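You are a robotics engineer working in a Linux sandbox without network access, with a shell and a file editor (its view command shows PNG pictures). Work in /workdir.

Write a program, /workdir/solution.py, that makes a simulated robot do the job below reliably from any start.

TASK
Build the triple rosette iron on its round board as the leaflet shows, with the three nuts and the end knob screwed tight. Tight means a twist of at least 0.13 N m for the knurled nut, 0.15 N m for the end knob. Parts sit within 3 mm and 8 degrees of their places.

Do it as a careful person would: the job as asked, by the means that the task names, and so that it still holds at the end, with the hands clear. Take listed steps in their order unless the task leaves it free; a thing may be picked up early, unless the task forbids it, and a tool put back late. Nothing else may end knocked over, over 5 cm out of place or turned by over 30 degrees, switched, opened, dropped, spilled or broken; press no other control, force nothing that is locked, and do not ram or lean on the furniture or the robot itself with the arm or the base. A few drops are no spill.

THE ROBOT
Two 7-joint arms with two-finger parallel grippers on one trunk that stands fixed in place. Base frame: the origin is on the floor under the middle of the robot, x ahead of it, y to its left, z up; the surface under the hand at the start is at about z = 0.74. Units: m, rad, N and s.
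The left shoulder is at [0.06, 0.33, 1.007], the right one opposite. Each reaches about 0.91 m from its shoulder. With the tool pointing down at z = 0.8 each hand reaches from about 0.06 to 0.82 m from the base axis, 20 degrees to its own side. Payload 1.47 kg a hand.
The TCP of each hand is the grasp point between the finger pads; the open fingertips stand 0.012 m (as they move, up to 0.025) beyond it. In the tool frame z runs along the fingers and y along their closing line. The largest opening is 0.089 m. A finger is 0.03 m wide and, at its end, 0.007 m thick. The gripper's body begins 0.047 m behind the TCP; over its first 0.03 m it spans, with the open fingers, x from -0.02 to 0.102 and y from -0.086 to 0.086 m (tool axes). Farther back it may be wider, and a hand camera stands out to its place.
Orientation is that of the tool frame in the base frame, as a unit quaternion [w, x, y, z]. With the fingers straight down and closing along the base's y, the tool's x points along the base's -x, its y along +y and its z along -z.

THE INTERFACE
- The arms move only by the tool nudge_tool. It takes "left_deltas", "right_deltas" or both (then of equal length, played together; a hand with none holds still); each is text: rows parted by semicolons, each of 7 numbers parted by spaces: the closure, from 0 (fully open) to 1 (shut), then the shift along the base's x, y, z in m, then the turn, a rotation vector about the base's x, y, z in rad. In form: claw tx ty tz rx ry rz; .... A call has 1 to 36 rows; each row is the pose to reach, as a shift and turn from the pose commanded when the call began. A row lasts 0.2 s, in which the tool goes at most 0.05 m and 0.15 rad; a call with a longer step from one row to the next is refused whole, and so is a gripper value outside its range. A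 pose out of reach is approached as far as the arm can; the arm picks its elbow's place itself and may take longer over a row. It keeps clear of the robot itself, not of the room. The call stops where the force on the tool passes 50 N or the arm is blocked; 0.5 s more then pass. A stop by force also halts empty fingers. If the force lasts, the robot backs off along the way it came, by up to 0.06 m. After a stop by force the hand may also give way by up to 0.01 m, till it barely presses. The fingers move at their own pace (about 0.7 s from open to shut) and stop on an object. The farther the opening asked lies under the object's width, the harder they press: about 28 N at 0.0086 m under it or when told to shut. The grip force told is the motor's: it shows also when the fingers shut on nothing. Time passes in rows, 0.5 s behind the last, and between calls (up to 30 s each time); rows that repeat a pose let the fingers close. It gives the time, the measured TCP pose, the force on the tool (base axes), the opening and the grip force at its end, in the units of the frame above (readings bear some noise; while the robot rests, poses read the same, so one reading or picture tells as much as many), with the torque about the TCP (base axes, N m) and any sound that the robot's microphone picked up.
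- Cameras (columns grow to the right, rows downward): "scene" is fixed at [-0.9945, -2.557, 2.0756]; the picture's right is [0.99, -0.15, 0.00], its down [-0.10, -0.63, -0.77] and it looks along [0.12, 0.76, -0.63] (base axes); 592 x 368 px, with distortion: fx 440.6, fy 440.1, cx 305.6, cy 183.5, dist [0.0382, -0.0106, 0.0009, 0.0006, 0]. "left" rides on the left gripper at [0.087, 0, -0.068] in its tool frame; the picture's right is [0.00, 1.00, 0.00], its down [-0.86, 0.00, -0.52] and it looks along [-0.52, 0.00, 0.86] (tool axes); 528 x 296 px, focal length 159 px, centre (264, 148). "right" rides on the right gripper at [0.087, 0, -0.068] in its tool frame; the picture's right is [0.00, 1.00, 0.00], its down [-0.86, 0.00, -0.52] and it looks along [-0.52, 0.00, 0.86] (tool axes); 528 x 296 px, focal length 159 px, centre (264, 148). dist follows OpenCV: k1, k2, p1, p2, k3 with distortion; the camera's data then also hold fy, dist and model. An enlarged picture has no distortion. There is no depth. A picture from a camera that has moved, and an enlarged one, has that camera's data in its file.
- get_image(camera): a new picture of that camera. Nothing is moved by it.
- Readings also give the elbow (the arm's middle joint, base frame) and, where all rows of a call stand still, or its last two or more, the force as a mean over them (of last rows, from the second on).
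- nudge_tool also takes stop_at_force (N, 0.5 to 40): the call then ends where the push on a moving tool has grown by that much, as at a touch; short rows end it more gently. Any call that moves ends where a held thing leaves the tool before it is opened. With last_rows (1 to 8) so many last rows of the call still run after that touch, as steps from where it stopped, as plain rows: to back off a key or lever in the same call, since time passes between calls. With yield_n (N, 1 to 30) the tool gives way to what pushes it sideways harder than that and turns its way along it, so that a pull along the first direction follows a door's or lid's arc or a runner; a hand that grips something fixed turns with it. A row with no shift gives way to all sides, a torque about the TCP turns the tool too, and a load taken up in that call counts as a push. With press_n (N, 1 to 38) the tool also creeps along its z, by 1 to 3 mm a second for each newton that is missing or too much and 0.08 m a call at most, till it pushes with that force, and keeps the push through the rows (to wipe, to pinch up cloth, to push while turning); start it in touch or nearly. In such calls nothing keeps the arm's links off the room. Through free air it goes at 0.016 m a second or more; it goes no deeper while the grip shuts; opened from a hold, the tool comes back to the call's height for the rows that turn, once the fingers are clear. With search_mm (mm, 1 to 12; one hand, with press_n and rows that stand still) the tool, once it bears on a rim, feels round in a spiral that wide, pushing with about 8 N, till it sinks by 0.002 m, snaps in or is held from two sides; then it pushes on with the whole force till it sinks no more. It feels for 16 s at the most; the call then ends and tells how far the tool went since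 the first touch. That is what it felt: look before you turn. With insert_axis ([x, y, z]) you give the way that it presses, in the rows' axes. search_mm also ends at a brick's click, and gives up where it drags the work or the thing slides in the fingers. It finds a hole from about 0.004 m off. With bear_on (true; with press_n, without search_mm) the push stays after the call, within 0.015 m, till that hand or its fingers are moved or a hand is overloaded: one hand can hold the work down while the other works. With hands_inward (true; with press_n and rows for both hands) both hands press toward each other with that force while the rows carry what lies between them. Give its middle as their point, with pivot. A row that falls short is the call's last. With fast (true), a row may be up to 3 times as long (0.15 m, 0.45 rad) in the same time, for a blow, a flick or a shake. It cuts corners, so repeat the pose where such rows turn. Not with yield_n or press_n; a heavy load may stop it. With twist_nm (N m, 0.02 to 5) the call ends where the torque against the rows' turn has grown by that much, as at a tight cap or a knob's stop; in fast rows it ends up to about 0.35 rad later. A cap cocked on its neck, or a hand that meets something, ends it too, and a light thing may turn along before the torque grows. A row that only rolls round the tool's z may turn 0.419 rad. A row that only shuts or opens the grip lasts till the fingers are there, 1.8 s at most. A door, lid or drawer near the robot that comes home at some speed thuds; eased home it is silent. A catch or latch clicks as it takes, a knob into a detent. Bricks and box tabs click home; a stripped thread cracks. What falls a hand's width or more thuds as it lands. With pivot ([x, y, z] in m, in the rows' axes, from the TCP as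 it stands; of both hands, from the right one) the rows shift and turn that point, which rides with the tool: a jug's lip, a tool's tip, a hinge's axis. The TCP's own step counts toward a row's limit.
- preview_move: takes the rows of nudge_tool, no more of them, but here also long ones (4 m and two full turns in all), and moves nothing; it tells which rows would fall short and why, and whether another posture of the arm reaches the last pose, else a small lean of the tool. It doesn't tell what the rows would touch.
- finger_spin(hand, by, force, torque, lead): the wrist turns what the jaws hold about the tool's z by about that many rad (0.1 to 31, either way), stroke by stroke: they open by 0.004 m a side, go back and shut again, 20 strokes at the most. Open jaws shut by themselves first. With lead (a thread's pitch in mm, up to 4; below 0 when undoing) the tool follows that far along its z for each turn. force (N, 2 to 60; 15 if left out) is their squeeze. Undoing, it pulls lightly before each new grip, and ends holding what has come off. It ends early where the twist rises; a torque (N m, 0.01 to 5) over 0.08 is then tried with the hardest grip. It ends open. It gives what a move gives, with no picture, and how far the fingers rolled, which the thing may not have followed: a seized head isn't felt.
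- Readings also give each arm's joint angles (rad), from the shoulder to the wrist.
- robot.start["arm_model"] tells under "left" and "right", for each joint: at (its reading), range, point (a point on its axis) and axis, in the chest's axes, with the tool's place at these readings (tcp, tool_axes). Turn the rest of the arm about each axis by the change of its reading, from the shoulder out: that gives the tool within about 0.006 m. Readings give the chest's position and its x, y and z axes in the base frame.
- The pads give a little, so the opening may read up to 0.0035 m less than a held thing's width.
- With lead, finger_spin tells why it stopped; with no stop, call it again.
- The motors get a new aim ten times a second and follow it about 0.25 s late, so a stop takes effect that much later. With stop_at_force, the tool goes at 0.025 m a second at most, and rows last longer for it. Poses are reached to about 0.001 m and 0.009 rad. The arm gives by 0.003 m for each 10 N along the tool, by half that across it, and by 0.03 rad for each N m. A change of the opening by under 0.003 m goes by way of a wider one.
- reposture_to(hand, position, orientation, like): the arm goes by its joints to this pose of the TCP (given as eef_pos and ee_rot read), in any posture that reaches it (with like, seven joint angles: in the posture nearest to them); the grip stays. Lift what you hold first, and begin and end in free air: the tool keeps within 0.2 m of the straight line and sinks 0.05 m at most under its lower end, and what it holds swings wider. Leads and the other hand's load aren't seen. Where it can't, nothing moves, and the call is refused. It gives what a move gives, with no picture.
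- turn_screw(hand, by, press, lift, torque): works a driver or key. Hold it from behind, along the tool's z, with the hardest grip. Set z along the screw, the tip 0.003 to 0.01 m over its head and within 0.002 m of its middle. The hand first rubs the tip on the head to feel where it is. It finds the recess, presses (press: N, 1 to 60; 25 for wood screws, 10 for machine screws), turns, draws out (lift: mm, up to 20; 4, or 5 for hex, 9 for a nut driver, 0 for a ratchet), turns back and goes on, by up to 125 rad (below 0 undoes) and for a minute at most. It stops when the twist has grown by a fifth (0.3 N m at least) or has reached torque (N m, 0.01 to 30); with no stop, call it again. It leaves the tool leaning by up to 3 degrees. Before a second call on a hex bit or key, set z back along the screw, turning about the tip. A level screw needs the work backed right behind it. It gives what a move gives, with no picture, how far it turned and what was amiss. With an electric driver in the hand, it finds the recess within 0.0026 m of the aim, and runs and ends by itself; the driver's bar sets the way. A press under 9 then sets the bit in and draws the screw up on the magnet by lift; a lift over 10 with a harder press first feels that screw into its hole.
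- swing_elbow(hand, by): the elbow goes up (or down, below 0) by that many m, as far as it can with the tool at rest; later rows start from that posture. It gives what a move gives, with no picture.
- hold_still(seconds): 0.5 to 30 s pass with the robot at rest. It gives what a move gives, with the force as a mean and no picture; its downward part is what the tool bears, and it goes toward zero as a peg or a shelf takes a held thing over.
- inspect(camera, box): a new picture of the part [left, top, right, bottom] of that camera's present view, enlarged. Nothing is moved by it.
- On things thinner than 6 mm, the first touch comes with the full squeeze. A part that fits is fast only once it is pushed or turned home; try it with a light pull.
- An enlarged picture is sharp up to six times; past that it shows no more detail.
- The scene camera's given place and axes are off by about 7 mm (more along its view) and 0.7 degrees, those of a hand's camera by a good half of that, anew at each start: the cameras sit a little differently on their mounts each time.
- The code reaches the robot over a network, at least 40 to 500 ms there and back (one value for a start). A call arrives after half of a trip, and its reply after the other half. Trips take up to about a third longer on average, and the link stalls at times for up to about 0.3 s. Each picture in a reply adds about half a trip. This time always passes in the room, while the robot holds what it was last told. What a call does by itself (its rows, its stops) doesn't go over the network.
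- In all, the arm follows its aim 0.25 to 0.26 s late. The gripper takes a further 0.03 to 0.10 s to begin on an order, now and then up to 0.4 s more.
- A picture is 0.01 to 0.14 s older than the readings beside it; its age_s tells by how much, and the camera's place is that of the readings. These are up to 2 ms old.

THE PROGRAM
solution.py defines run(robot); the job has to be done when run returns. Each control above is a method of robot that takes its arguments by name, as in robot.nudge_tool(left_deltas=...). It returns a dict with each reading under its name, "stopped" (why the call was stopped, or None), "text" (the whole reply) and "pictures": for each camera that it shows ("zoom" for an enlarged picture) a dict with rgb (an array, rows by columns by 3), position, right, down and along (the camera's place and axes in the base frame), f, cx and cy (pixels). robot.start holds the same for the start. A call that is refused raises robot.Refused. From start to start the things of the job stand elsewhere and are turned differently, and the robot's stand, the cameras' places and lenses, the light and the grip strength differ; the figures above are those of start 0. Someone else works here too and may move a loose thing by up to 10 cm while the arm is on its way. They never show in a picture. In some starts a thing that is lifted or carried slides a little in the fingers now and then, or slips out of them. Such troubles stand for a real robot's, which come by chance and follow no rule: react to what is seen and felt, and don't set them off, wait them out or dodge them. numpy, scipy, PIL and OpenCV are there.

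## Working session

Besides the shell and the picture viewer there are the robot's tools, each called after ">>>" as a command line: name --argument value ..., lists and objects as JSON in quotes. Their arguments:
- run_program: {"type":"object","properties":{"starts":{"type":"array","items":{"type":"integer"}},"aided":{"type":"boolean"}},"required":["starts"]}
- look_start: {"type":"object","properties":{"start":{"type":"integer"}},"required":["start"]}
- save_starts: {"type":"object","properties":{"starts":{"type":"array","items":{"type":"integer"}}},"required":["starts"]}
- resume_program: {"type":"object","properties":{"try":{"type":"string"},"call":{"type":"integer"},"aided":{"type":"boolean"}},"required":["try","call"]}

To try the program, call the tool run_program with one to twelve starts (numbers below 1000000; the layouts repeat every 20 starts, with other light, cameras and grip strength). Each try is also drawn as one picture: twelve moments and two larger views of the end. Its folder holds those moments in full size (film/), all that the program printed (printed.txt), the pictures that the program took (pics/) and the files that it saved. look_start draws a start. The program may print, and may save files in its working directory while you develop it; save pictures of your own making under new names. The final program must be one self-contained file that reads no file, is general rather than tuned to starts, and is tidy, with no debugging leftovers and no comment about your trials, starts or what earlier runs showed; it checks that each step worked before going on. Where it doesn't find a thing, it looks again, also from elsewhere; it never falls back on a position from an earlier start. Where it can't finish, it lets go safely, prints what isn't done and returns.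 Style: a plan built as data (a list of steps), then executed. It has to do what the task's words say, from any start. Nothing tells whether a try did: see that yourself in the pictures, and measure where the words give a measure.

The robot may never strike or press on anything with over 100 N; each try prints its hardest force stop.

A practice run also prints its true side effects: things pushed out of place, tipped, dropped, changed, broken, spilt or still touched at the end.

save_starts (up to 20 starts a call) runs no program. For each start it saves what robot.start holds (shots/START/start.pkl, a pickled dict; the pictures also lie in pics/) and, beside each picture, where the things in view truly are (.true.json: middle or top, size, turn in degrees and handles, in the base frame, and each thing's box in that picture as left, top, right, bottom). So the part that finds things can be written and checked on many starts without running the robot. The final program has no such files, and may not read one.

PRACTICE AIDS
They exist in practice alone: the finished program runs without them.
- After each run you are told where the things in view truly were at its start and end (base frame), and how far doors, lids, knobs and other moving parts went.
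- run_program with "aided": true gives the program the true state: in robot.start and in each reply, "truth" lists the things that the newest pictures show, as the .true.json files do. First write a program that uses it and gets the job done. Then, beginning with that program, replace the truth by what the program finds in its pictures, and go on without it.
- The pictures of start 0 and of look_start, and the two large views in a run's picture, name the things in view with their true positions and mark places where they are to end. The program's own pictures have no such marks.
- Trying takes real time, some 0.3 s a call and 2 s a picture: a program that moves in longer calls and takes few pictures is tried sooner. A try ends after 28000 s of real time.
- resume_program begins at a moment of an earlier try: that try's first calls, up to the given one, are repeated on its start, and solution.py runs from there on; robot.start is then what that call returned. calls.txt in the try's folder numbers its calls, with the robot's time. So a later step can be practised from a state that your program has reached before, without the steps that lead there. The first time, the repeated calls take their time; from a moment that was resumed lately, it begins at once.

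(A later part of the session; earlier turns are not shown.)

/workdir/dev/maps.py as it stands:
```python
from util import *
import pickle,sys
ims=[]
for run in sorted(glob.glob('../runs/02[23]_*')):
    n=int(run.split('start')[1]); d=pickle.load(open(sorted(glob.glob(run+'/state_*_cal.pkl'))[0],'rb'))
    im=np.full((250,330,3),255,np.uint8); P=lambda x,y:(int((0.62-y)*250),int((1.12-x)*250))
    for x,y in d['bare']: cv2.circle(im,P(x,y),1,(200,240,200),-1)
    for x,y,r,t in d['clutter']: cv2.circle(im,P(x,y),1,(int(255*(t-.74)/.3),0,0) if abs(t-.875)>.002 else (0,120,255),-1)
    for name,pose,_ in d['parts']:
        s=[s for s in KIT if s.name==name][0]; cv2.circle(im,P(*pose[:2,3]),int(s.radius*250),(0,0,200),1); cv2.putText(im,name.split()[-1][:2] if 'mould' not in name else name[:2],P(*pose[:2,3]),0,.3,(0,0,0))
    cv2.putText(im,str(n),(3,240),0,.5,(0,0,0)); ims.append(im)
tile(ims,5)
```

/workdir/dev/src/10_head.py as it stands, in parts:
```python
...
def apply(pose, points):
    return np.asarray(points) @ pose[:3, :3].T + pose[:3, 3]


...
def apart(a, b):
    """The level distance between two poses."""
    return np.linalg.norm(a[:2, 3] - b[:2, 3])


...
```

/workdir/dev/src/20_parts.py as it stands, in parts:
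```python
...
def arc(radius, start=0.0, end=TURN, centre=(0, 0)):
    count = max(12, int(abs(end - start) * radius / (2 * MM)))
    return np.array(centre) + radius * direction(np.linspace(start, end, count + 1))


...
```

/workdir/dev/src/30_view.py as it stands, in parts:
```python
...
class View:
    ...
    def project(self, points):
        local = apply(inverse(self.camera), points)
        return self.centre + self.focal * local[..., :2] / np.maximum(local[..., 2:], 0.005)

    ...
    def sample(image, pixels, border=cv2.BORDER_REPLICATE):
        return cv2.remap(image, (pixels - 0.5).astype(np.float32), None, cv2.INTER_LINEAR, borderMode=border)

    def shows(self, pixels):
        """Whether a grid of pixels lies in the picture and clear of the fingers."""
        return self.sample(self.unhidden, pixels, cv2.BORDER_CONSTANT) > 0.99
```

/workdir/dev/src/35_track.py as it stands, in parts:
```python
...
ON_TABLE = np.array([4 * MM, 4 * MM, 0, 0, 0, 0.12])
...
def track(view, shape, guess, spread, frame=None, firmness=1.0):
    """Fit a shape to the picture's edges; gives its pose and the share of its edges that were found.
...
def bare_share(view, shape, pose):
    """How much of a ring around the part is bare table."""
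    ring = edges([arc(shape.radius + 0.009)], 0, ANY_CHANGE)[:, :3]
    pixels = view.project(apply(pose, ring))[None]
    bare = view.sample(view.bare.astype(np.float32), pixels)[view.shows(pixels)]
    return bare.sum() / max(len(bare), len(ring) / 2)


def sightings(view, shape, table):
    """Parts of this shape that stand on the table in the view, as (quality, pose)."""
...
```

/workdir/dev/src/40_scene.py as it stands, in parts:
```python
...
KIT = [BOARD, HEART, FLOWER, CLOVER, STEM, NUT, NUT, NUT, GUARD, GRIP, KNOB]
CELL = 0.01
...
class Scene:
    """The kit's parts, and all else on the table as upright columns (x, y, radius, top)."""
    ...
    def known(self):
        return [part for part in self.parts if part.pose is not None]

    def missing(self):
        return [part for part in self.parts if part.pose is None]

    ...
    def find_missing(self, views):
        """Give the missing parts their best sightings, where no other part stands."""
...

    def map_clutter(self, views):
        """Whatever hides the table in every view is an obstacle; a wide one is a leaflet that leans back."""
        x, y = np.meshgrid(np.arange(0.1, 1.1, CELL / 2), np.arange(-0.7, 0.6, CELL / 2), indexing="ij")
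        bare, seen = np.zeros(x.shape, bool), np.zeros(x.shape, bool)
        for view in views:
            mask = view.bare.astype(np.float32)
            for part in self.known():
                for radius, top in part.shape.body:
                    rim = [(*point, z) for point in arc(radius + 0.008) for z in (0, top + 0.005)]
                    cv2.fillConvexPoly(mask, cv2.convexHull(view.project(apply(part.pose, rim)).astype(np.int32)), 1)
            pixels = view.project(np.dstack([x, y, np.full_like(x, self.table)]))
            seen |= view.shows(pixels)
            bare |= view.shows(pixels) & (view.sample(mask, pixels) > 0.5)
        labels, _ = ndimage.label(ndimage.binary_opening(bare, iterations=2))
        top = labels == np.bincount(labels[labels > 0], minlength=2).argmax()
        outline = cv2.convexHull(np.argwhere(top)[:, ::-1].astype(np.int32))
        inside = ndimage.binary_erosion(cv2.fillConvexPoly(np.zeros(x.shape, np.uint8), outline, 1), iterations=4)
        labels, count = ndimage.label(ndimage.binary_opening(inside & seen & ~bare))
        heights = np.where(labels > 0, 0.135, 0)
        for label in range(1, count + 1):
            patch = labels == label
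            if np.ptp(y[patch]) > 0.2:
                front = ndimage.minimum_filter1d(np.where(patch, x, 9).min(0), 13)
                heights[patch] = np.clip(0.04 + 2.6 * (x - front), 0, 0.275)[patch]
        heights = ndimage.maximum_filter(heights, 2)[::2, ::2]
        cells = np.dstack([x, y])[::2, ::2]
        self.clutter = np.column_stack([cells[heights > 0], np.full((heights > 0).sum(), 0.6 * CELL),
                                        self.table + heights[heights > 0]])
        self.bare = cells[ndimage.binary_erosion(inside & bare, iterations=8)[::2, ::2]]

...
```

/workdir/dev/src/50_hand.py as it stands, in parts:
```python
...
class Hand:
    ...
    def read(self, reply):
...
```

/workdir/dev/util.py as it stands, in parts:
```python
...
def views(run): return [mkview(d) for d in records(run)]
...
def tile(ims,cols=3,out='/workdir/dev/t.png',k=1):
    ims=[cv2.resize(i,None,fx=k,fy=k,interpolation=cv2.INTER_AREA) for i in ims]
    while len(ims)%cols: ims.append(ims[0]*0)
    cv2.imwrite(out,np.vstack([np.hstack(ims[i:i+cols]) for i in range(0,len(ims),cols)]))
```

View /workdir/dev/t.png

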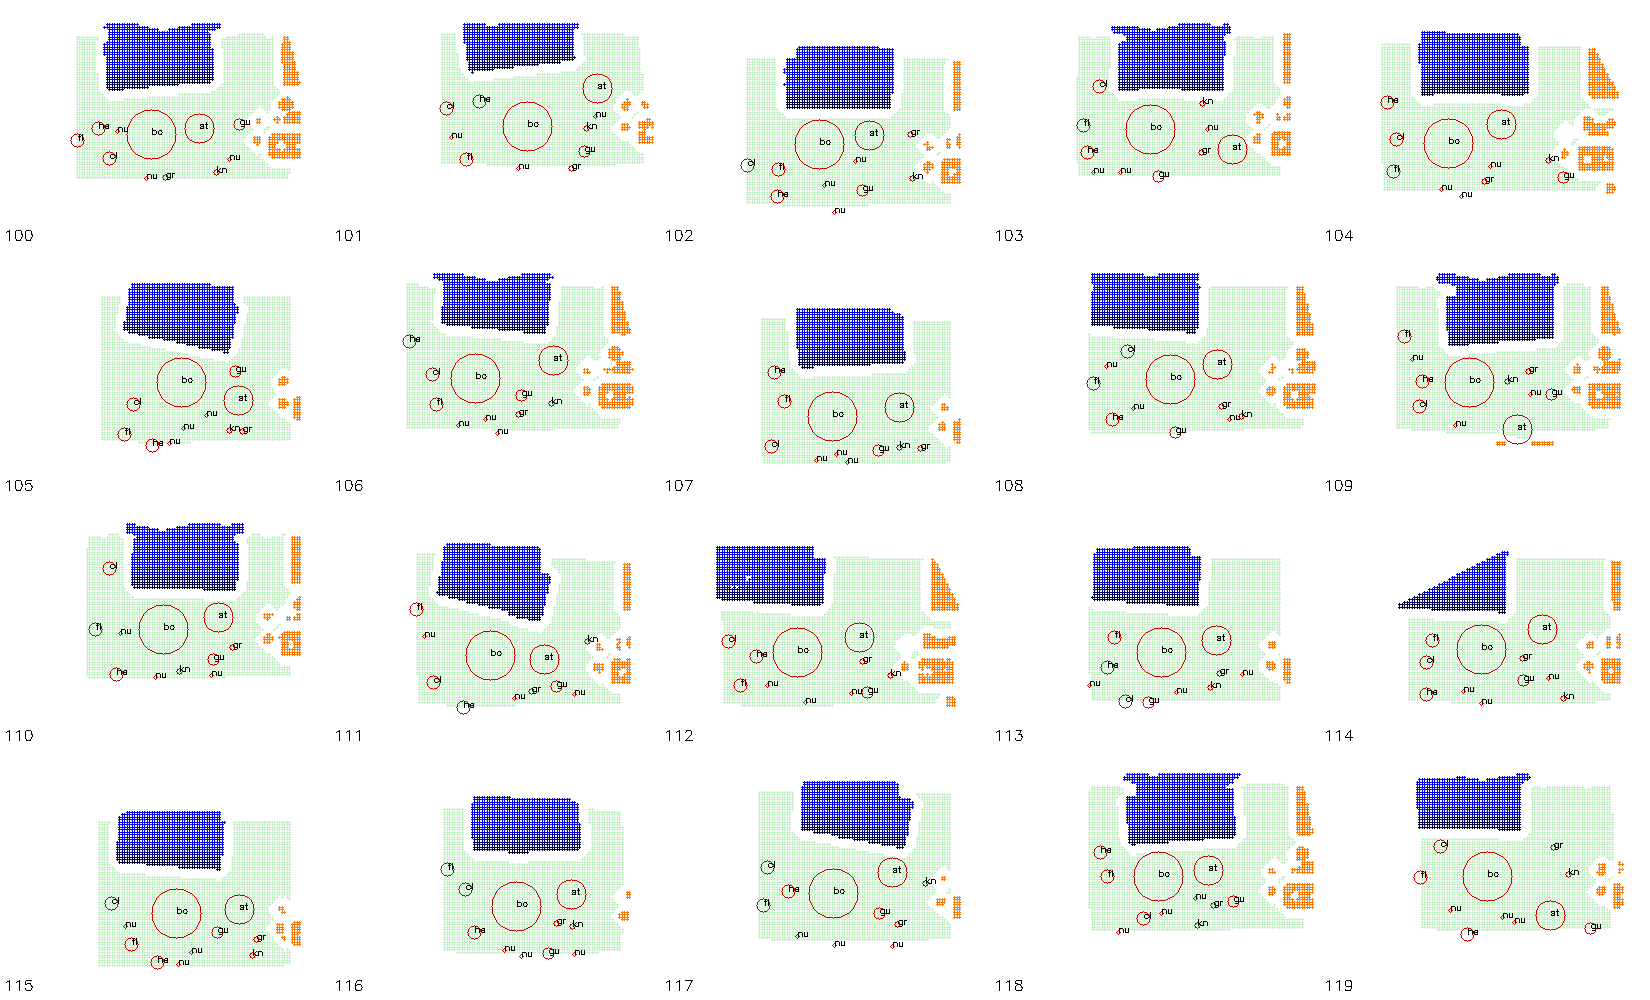

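```bash
cd /workdir/dev; python - <<'E'
p='src/40_scene.py'; s=open(p).read()
a=s.index("    def map_clutter"); b=s.index("        labels, count = ndimage.label(ndimage.binary_opening(inside")
s=s[:a]+'''    def map_clutter(self, views):
        """Whatever hides the table in every view is an obstacle; a wide one is a leaflet that leans back."""
        x, y = np.meshgrid(np.arange(0.1, 1.1, CELL / 2), np.arange(-0.7, 0.6, CELL / 2), indexing="ij")
        seen, green, bare = np.zeros((3, *x.shape), bool)
        for view in views:
            kit = np.zeros(view.bare.shape, np.float32)
            for part in self.known():
                for radius, top in part.shape.body:
                    rim = [(*point, z) for point in arc(radius + 0.008) for z in (0, top + 0.005)]
                    cv2.fillConvexPoly(kit, cv2.convexHull(view.project(apply(part.pose, rim)).astype(np.int32)), 1)
            pixels = view.project(np.dstack([x, y, np.full_like(x, self.table)]))
            seen |= view.shows(pixels)
            green |= view.shows(pixels) & (view.sample(view.bare.astype(np.float32), pixels) > 0.5)
            bare |= green | view.shows(pixels) & (view.sample(kit, pixels) > 0.5)
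        labels, _ = ndimage.label(ndimage.binary_opening(green, iterations=2))
        top = labels == np.bincount(labels[labels > 0], minlength=2).argmax()
        outline = cv2.boxPoints(cv2.minAreaRect(np.argwhere(top)[:, ::-1].astype(np.int32))).round().astype(np.int32)
        inside = ndimage.binary_erosion(cv2.fillConvexPoly(np.zeros(x.shape, np.uint8), outline, 1), iterations=4)
'''+s[b:]
open(p,'w').write(s)
E
cat > remap.py <<'E'
from util import *
import pickle,sys,time
for run in sorted(glob.glob('../runs/02[23]_*')):
    n=int(run.split('start')[1]); f=sorted(glob.glob(run+'/state_*_cal.pkl'))[0]; d=pickle.load(open(f,'rb'))
    V=views(run)[:-12]
    sc=Scene(0.74)
    if len(V)>12:
        sc.find_missing(V[:12]); print(n,'missing',[p.shape.name for p in sc.missing()])
        for p in sc.missing():
            t=[q for nm,q,_ in d['parts'] if nm==p.shape.name]; t=[q for q in t if all(apart(q,k.pose)>0.03 for k in sc.known())][0]
            print(t[:2,3]); ims=[]
            for i,v in enumerate(V):
                c=v.project(t[None,:3,3])
                if v.shows(c[None])[0,0]:
                    try: po,q=track(v,p.shape,t,ON_TABLE*2)
                    except Trouble: continue
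                    print('  view',i,round(q,2),[(round(a,2),b[:2,3]) for a,b in sightings(v,p.shape,.74)], round(bare_share(v,p.shape,po),2))
                    x,y=c[0].astype(int); im=cv2.copyMakeBorder(v.rgb[...,::-1],60,60,60,60,0)[y:y+120,x:x+120]; ims.append(cv2.resize(im,None,fx=2,fy=2))
            tile(ims,len(ims),f'm{n}.png')
    for p,(nm,pose,_) in zip(sc.parts,pickle.load(open(sorted(glob.glob(run+'/state_*_survey.pkl'))[0],'rb'))['parts']): p.pose=pose
    sc.map_clutter(V); d['clutter'],d['bare']=sc.clutter,sc.bare; pickle.dump(d,open(f,'wb'))
E
python remap.py; python maps.py; python - <<'E'
import cv2,glob,numpy as np
ims=[cv2.imread(f) for f in sorted(glob.glob('/workdir/dev/m1??.png'))]; w=max(i.shape[1] for i in ims)
cv2.imwrite('/workdir/dev/m0.png',np.vstack([cv2.copyMakeBorder(i,0,0,0,w-i.shape[1],0) for i in ims]))
E
```

```text
101 missing ['nut']
[ 0.445 -0.134]
  view 6 0.92 [] 1.0
  view 12 0.99 [(np.float64(0.99), array([ 0.445, -0.134]))] 1.0
  view 18 0.97 [(np.float64(0.97), array([ 0.444, -0.142]))] 1.0
  view 20 0.88 [] 1.0
108 missing ['wooden grip']
[ 0.493 -0.306]
  view 8 0.71 [(np.float64(0.7), array([ 0.491, -0.308]))] 0.87
  view 9 0.69 [(np.float64(0.68), array([ 0.491, -0.308]))] 0.89
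  view 20 0.93 [(np.float64(0.92), array([ 0.493, -0.306]))] 0.74
  view 21 0.91 [(np.float64(0.93), array([ 0.493, -0.306]))] 0.75
  view 22 0.83 [(np.float64(0.83), array([ 0.493, -0.308]))] 0.75
  view 23 0.85 [(np.float64(0.86), array([ 0.493, -0.308]))] 0.75
118 missing ['wooden grip']
[ 0.497 -0.275]
  view 8 0.64 [(np.float64(0.64), array([ 0.498, -0.276]))] 1.0
  view 9 0.66 [(np.float64(0.65), array([ 0.498, -0.276]))] 1.0
  view 20 0.98 [(np.float64(0.98), array([ 0.497, -0.275]))] 0.75
  view 21 0.98 [(np.float64(0.99), array([ 0.497, -0.275]))] 0.75
  view 22 0.94 [(np.float64(0.94), array([ 0.498, -0.275]))] 0.76
  view 23 0.94 [(np.float64(0.94), array([ 0.498, -0.275]))] 0.76
```

View /workdir/dev/m0.png

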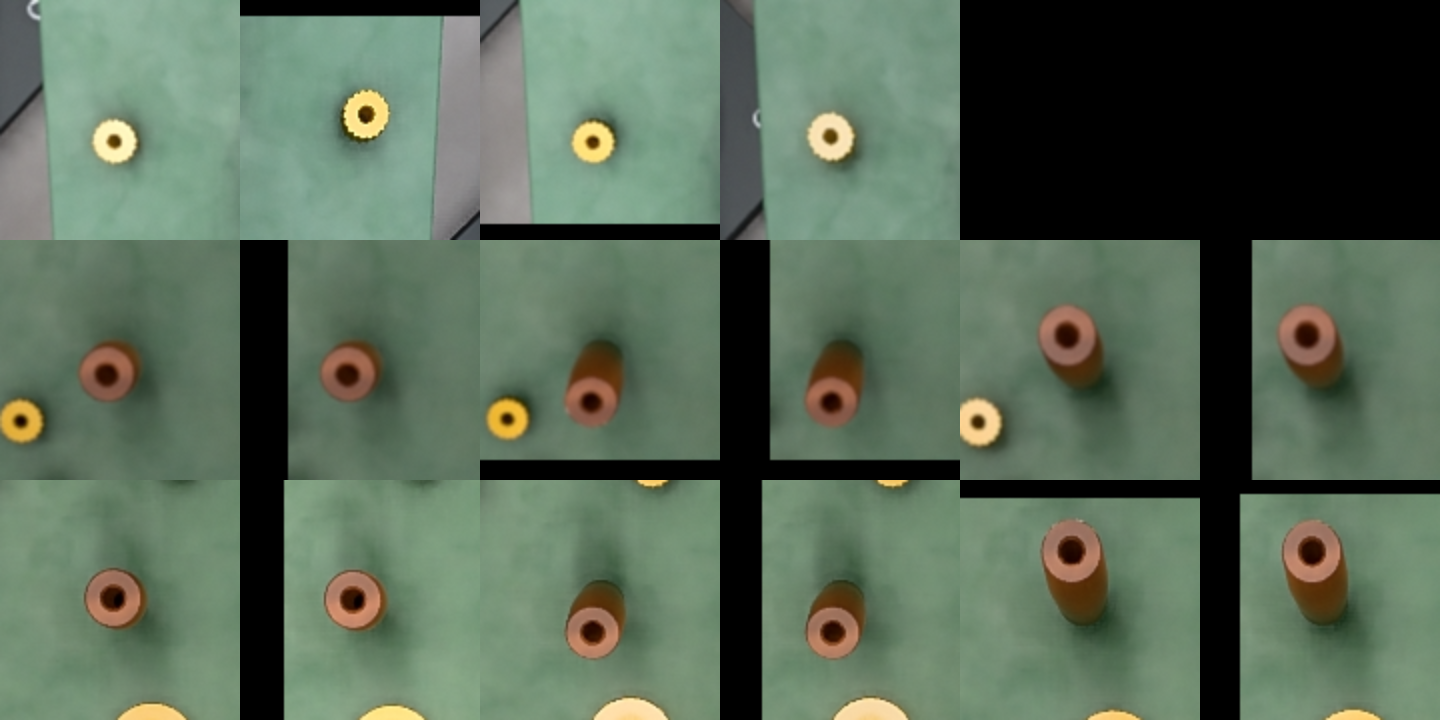

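View /workdir/dev/t.png

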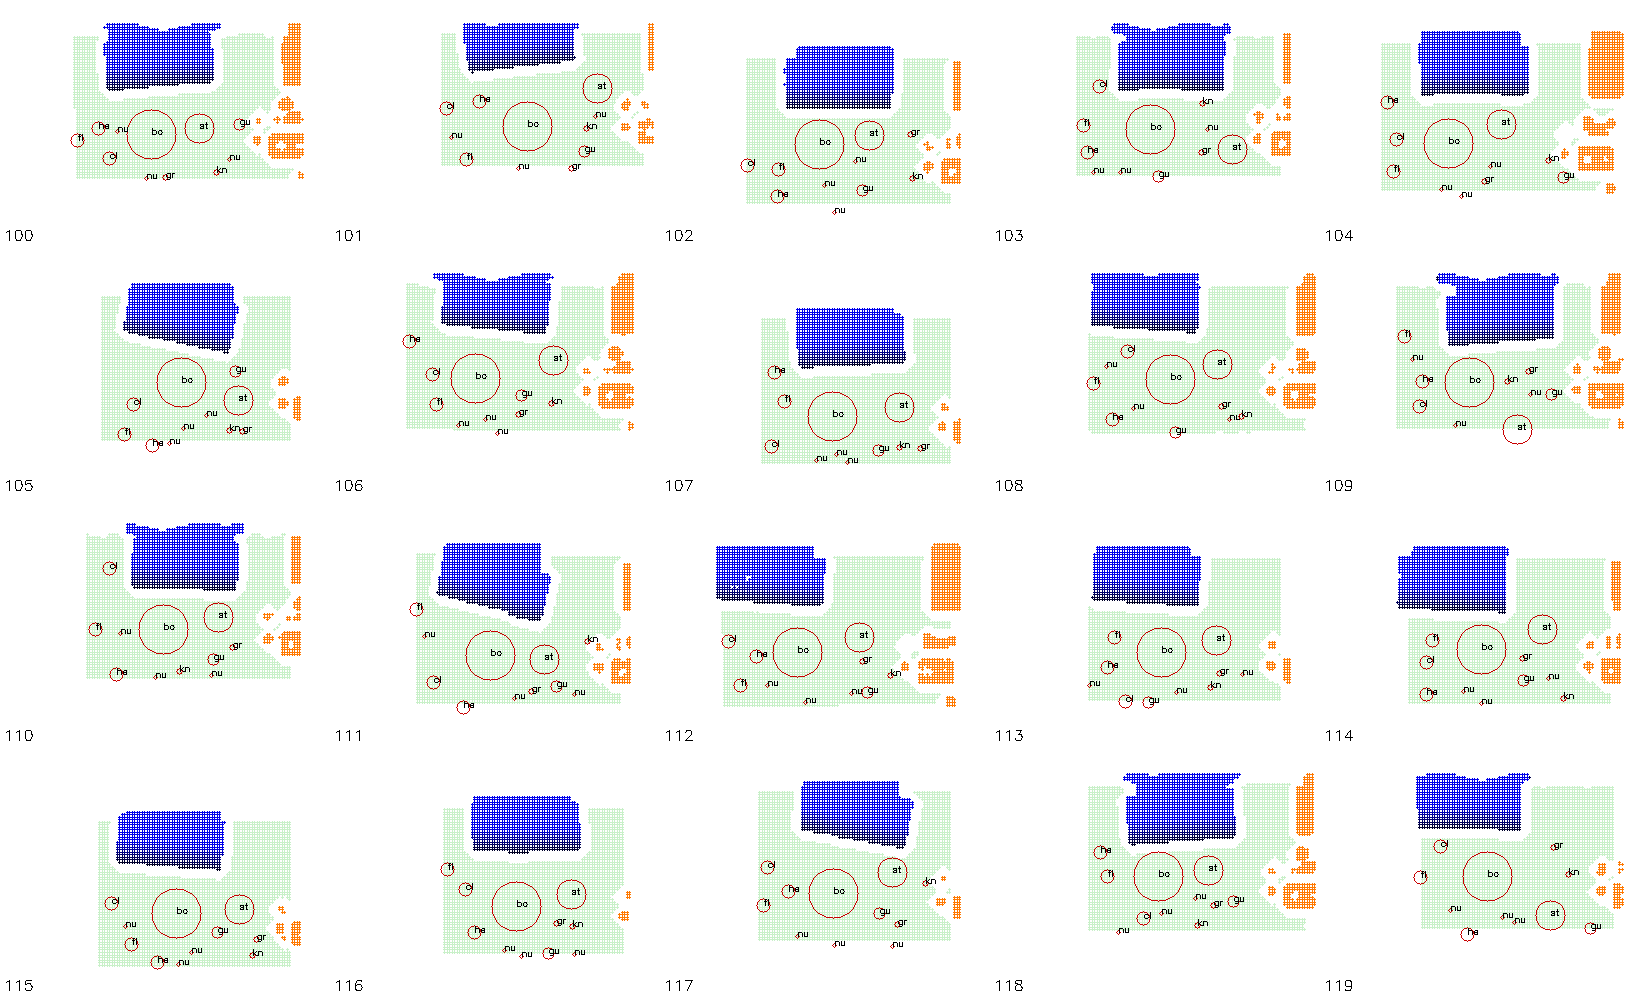

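```bash
cd /workdir/dev; sed -i 's/mask = (red - blue > 0.3 \* (green + 15)) \& (red > 0.85 \* green)/mask = (red - blue > np.minimum(0.3 * green + 4, 30)) \& (red > 0.88 * green)/' src/35_track.py; grep -n "mask = (red" src/35_track.py
cat > margins.py <<'E'
from util import *
import pickle,sys,time
shapes=[s for s in dict.fromkeys(KIT) if s.name.split()[-1] in sys.argv[1].split(',')]
for run in sorted(glob.glob('../runs/02[23]_*')):
    n=int(run.split('start')[1]); d=pickle.load(open(sorted(glob.glob(run+'/state_*_cal.pkl'))[0],'rb'))
    V=views(run)[:12]; out=[]
    for s in shapes:
        T=[p for nm,p,_ in d['parts'] if nm==s.name]; best=[0]*len(T); cnt=[0]*len(T); false=(0,None)
        for i,v in enumerate(V):
            for q,po in sightings(v,s,.74):
                k=np.argmin([apart(po,t) for t in T])
                if apart(po,T[k])<0.02: best[k]=max(best[k],q); cnt[k]+=q>s.least_quality
                elif q>false[0]:
                    near=min(d['parts'],key=lambda p:apart(p[1],po))
                    false=(q,near[0][:6] if apart(near[1],po)<0.06 else str(po[:2,3].round(2)))
        out.append(f"{s.name.split()[-1] if 'mould' not in s.name else s.name[:5]} {' '.join(f'{b:.2f}/{c}' for b,c in zip(best,cnt))}"+(f" F{false[0]:.2f}{false[1]}" if false[0] else ''))
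    print(n,' | '.join(out),flush=True)
E
python margins.py nut,guard,grip,knob > /tmp/a.txt & python margins.py mould,stem,board > /tmp/b.txt; wait; cat /tmp/a.txt /tmp/b.txt
```

```text
152:        mask = (red - blue > np.minimum(0.3 * green + 4, 30)) & (red > 0.88 * green)
100 nut 1.00/2 0.95/1 0.90/4 | guard 0.99/4 | grip 0.98/2 | knob 0.98/2 F0.68[ 0.55 -0.41]
101 nut 0.96/4 0.93/2 0.92/1 | guard 0.93/4 | grip 0.95/2 F0.45[ 0.61 -0.56] | knob 1.00/4 F0.72wooden
102 nut 0.98/2 0.97/4 0.92/2 | guard 0.90/2 | grip 1.00/4 F0.41[ 0.45 -0.46] | knob 0.98/2 F0.71wooden
103 nut 0.97/4 0.93/2 0.87/1 | guard 0.92/2 | grip 0.98/4 F0.71[ 0.56 -0.45] | knob 1.00/2 F0.70heart 
104 nut 0.97/1 0.95/2 0.92/2 | guard 0.96/2 | grip 1.00/2 | knob 0.98/2 F0.75wooden
105 nut 0.97/2 0.92/1 0.91/2 | guard 0.99/4 F0.34wooden | grip 0.99/2 F0.53[ 0.5  -0.51] | knob 0.98/1 F0.77wooden
106 nut 0.95/2 0.91/2 0.90/2 F0.50wooden | guard 0.97/2 | grip 0.96/1 F0.65[ 0.55 -0.41] | knob 0.98/2 F0.68clover
107 nut 0.99/2 0.99/1 0.93/2 | guard 0.76/2 F0.38[ 0.68 -0.15] | grip 0.98/1 F0.45[ 0.41 -0.51] | knob 1.00/2 F0.72[ 0.41 -0.51]
108 nut 1.00/2 0.95/4 0.87/2 | guard 0.87/1 | grip 0.70/1 F0.56[ 0.55 -0.51] | knob 0.98/2 F0.58[ 0.55 -0.51]
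109 nut 0.97/1 0.97/2 0.95/4 F0.70end kn | guard 1.00/2 F0.73[ 0.7  -0.52] | grip 0.98/4 F0.57[ 0.56 -0.41] | knob 1.00/2 F0.78heart 
110 nut 0.98/2 0.98/2 0.95/4 | guard 0.91/4 | grip 0.83/2 F0.55[ 0.56 -0.45] | knob 0.98/1 F0.70nut
111 nut 1.00/2 0.95/2 0.89/1 | guard 0.90/1 | grip 0.99/2 F0.51[ 0.45 -0.46] | knob 1.00/4 F0.71wooden
112 nut 0.92/1 0.89/1 0.86/2 | guard 0.95/2 F0.29wooden | grip 0.97/3 F0.48[ 0.45 -0.36] | knob 0.98/1 F0.66wooden
113 nut 0.96/2 0.95/1 0.90/1 | guard 0.86/2 | grip 0.92/1 F0.47[ 0.46 -0.5 ] | knob 0.98/1 F0.74heart 
114 nut 0.93/2 0.91/1 0.84/1 F0.61end kn | guard 0.92/2 F0.43wooden | grip 0.95/4 F0.49[ 0.46 -0.46] | knob 1.00/2 F0.67wooden
115 nut 0.95/1 0.91/2 0.88/1 | guard 0.87/2 F0.30[ 0.67 -0.19] | grip 0.97/2 F0.46[ 0.41 -0.5 ] | knob 0.98/2 F0.72[ 0.4 -0.5]
116 nut 0.97/2 0.93/1 0.95/2 | guard 0.90/2 | grip 0.84/1 F0.44[ 0.45 -0.56] | knob 0.98/2 F0.66wooden
117 nut 0.97/1 0.97/1 0.96/2 | guard 0.95/2 | grip 1.00/1 F0.66[ 0.51 -0.5 ] | knob 1.00/2 F0.78wooden
118 nut 0.96/2 0.93/2 0.91/4 | guard 0.94/4 | grip 0.66/0 F0.55[ 0.55 -0.51] | knob 0.98/2 F0.68[ 0.55 -0.51]
119 nut 0.96/2 0.93/4 0.89/1 | guard 0.96/1 | grip 0.95/1 F0.56[ 0.55 -0.5 ] | knob 1.00/4 F0.74[ 0.55 -0.51]
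100 board 1.00/2 | heart 0.88/2 F0.37clover | flowe 1.00/4 | clove 1.00/4 | stem 0.96/4
101 board 1.00/3 | heart 0.88/2 | flowe 1.00/2 | clove 1.00/2 | stem 1.00/1
102 board 0.97/4 | heart 0.89/2 F0.34[ 0.54 -0.58] | flowe 1.00/2 | clove 1.00/2 F0.41heart  | stem 0.98/4
103 board 0.78/4 | heart 0.88/2 F0.33clover | flowe 1.00/2 | clove 0.97/2 | stem 0.98/4
104 board 0.98/4 | heart 0.88/1 | flowe 1.00/2 | clove 1.00/4 | stem 0.87/2
105 board 1.00/2 | heart 0.88/2 F0.33clover | flowe 1.00/2 | clove 1.00/4 F0.34heart  | stem 0.99/4
106 board 1.00/2 | heart 0.86/2 | flowe 1.00/2 | clove 1.00/2 F0.44heart  | stem 0.97/2
107 board 0.67/2 | heart 0.88/4 F0.29[ 0.68 -0.14] | flowe 1.00/4 | clove 1.00/2 F0.42heart  | stem 0.97/3
108 board 0.82/2 | heart 0.88/2 | flowe 1.00/2 | clove 1.00/1 | stem 0.91/2
109 board 1.00/2 | heart 0.88/2 | flowe 1.00/2 | clove 1.00/2 | stem 0.99/2
110 board 0.86/4 | heart 0.89/2 F0.36clover | flowe 1.00/2 | clove 1.00/2 F0.41heart  | stem 0.89/3
111 board 0.83/3 | heart 0.89/1 F0.40clover | flowe 0.99/2 | clove 1.00/1 | stem 0.99/4
112 board 1.00/2 | heart 0.88/2 F0.46[ 0.54 -0.46] | flowe 0.99/2 | clove 1.00/4 | stem 0.99/4
113 board 1.00/3 | heart 0.88/2 F0.29clover | flowe 1.00/4 | clove 0.98/2 F0.40heart  | stem 0.98/2
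114 board 0.89/4 | heart 0.88/1 | flowe 1.00/4 | clove 1.00/2 F0.42heart  | stem 0.94/4
115 board 0.91/2 | heart 0.88/2 F0.32flower | flowe 0.98/2 | clove 1.00/4 | stem 1.00/3
116 board 0.86/2 | heart 0.88/1 | flowe 1.00/4 | clove 1.00/2 | stem 1.00/4
117 board 1.00/4 | heart 0.88/4 | flowe 1.00/2 | clove 1.00/2 F0.41heart  | stem 0.99/2
118 board 1.00/4 | heart 0.87/2 F0.37clover | flowe 1.00/4 | clove 1.00/2 | stem 1.00/4
119 board 1.00/3 | heart 0.87/1 | flowe 1.00/2 | clove 1.00/2 | stem 0.99/1
```

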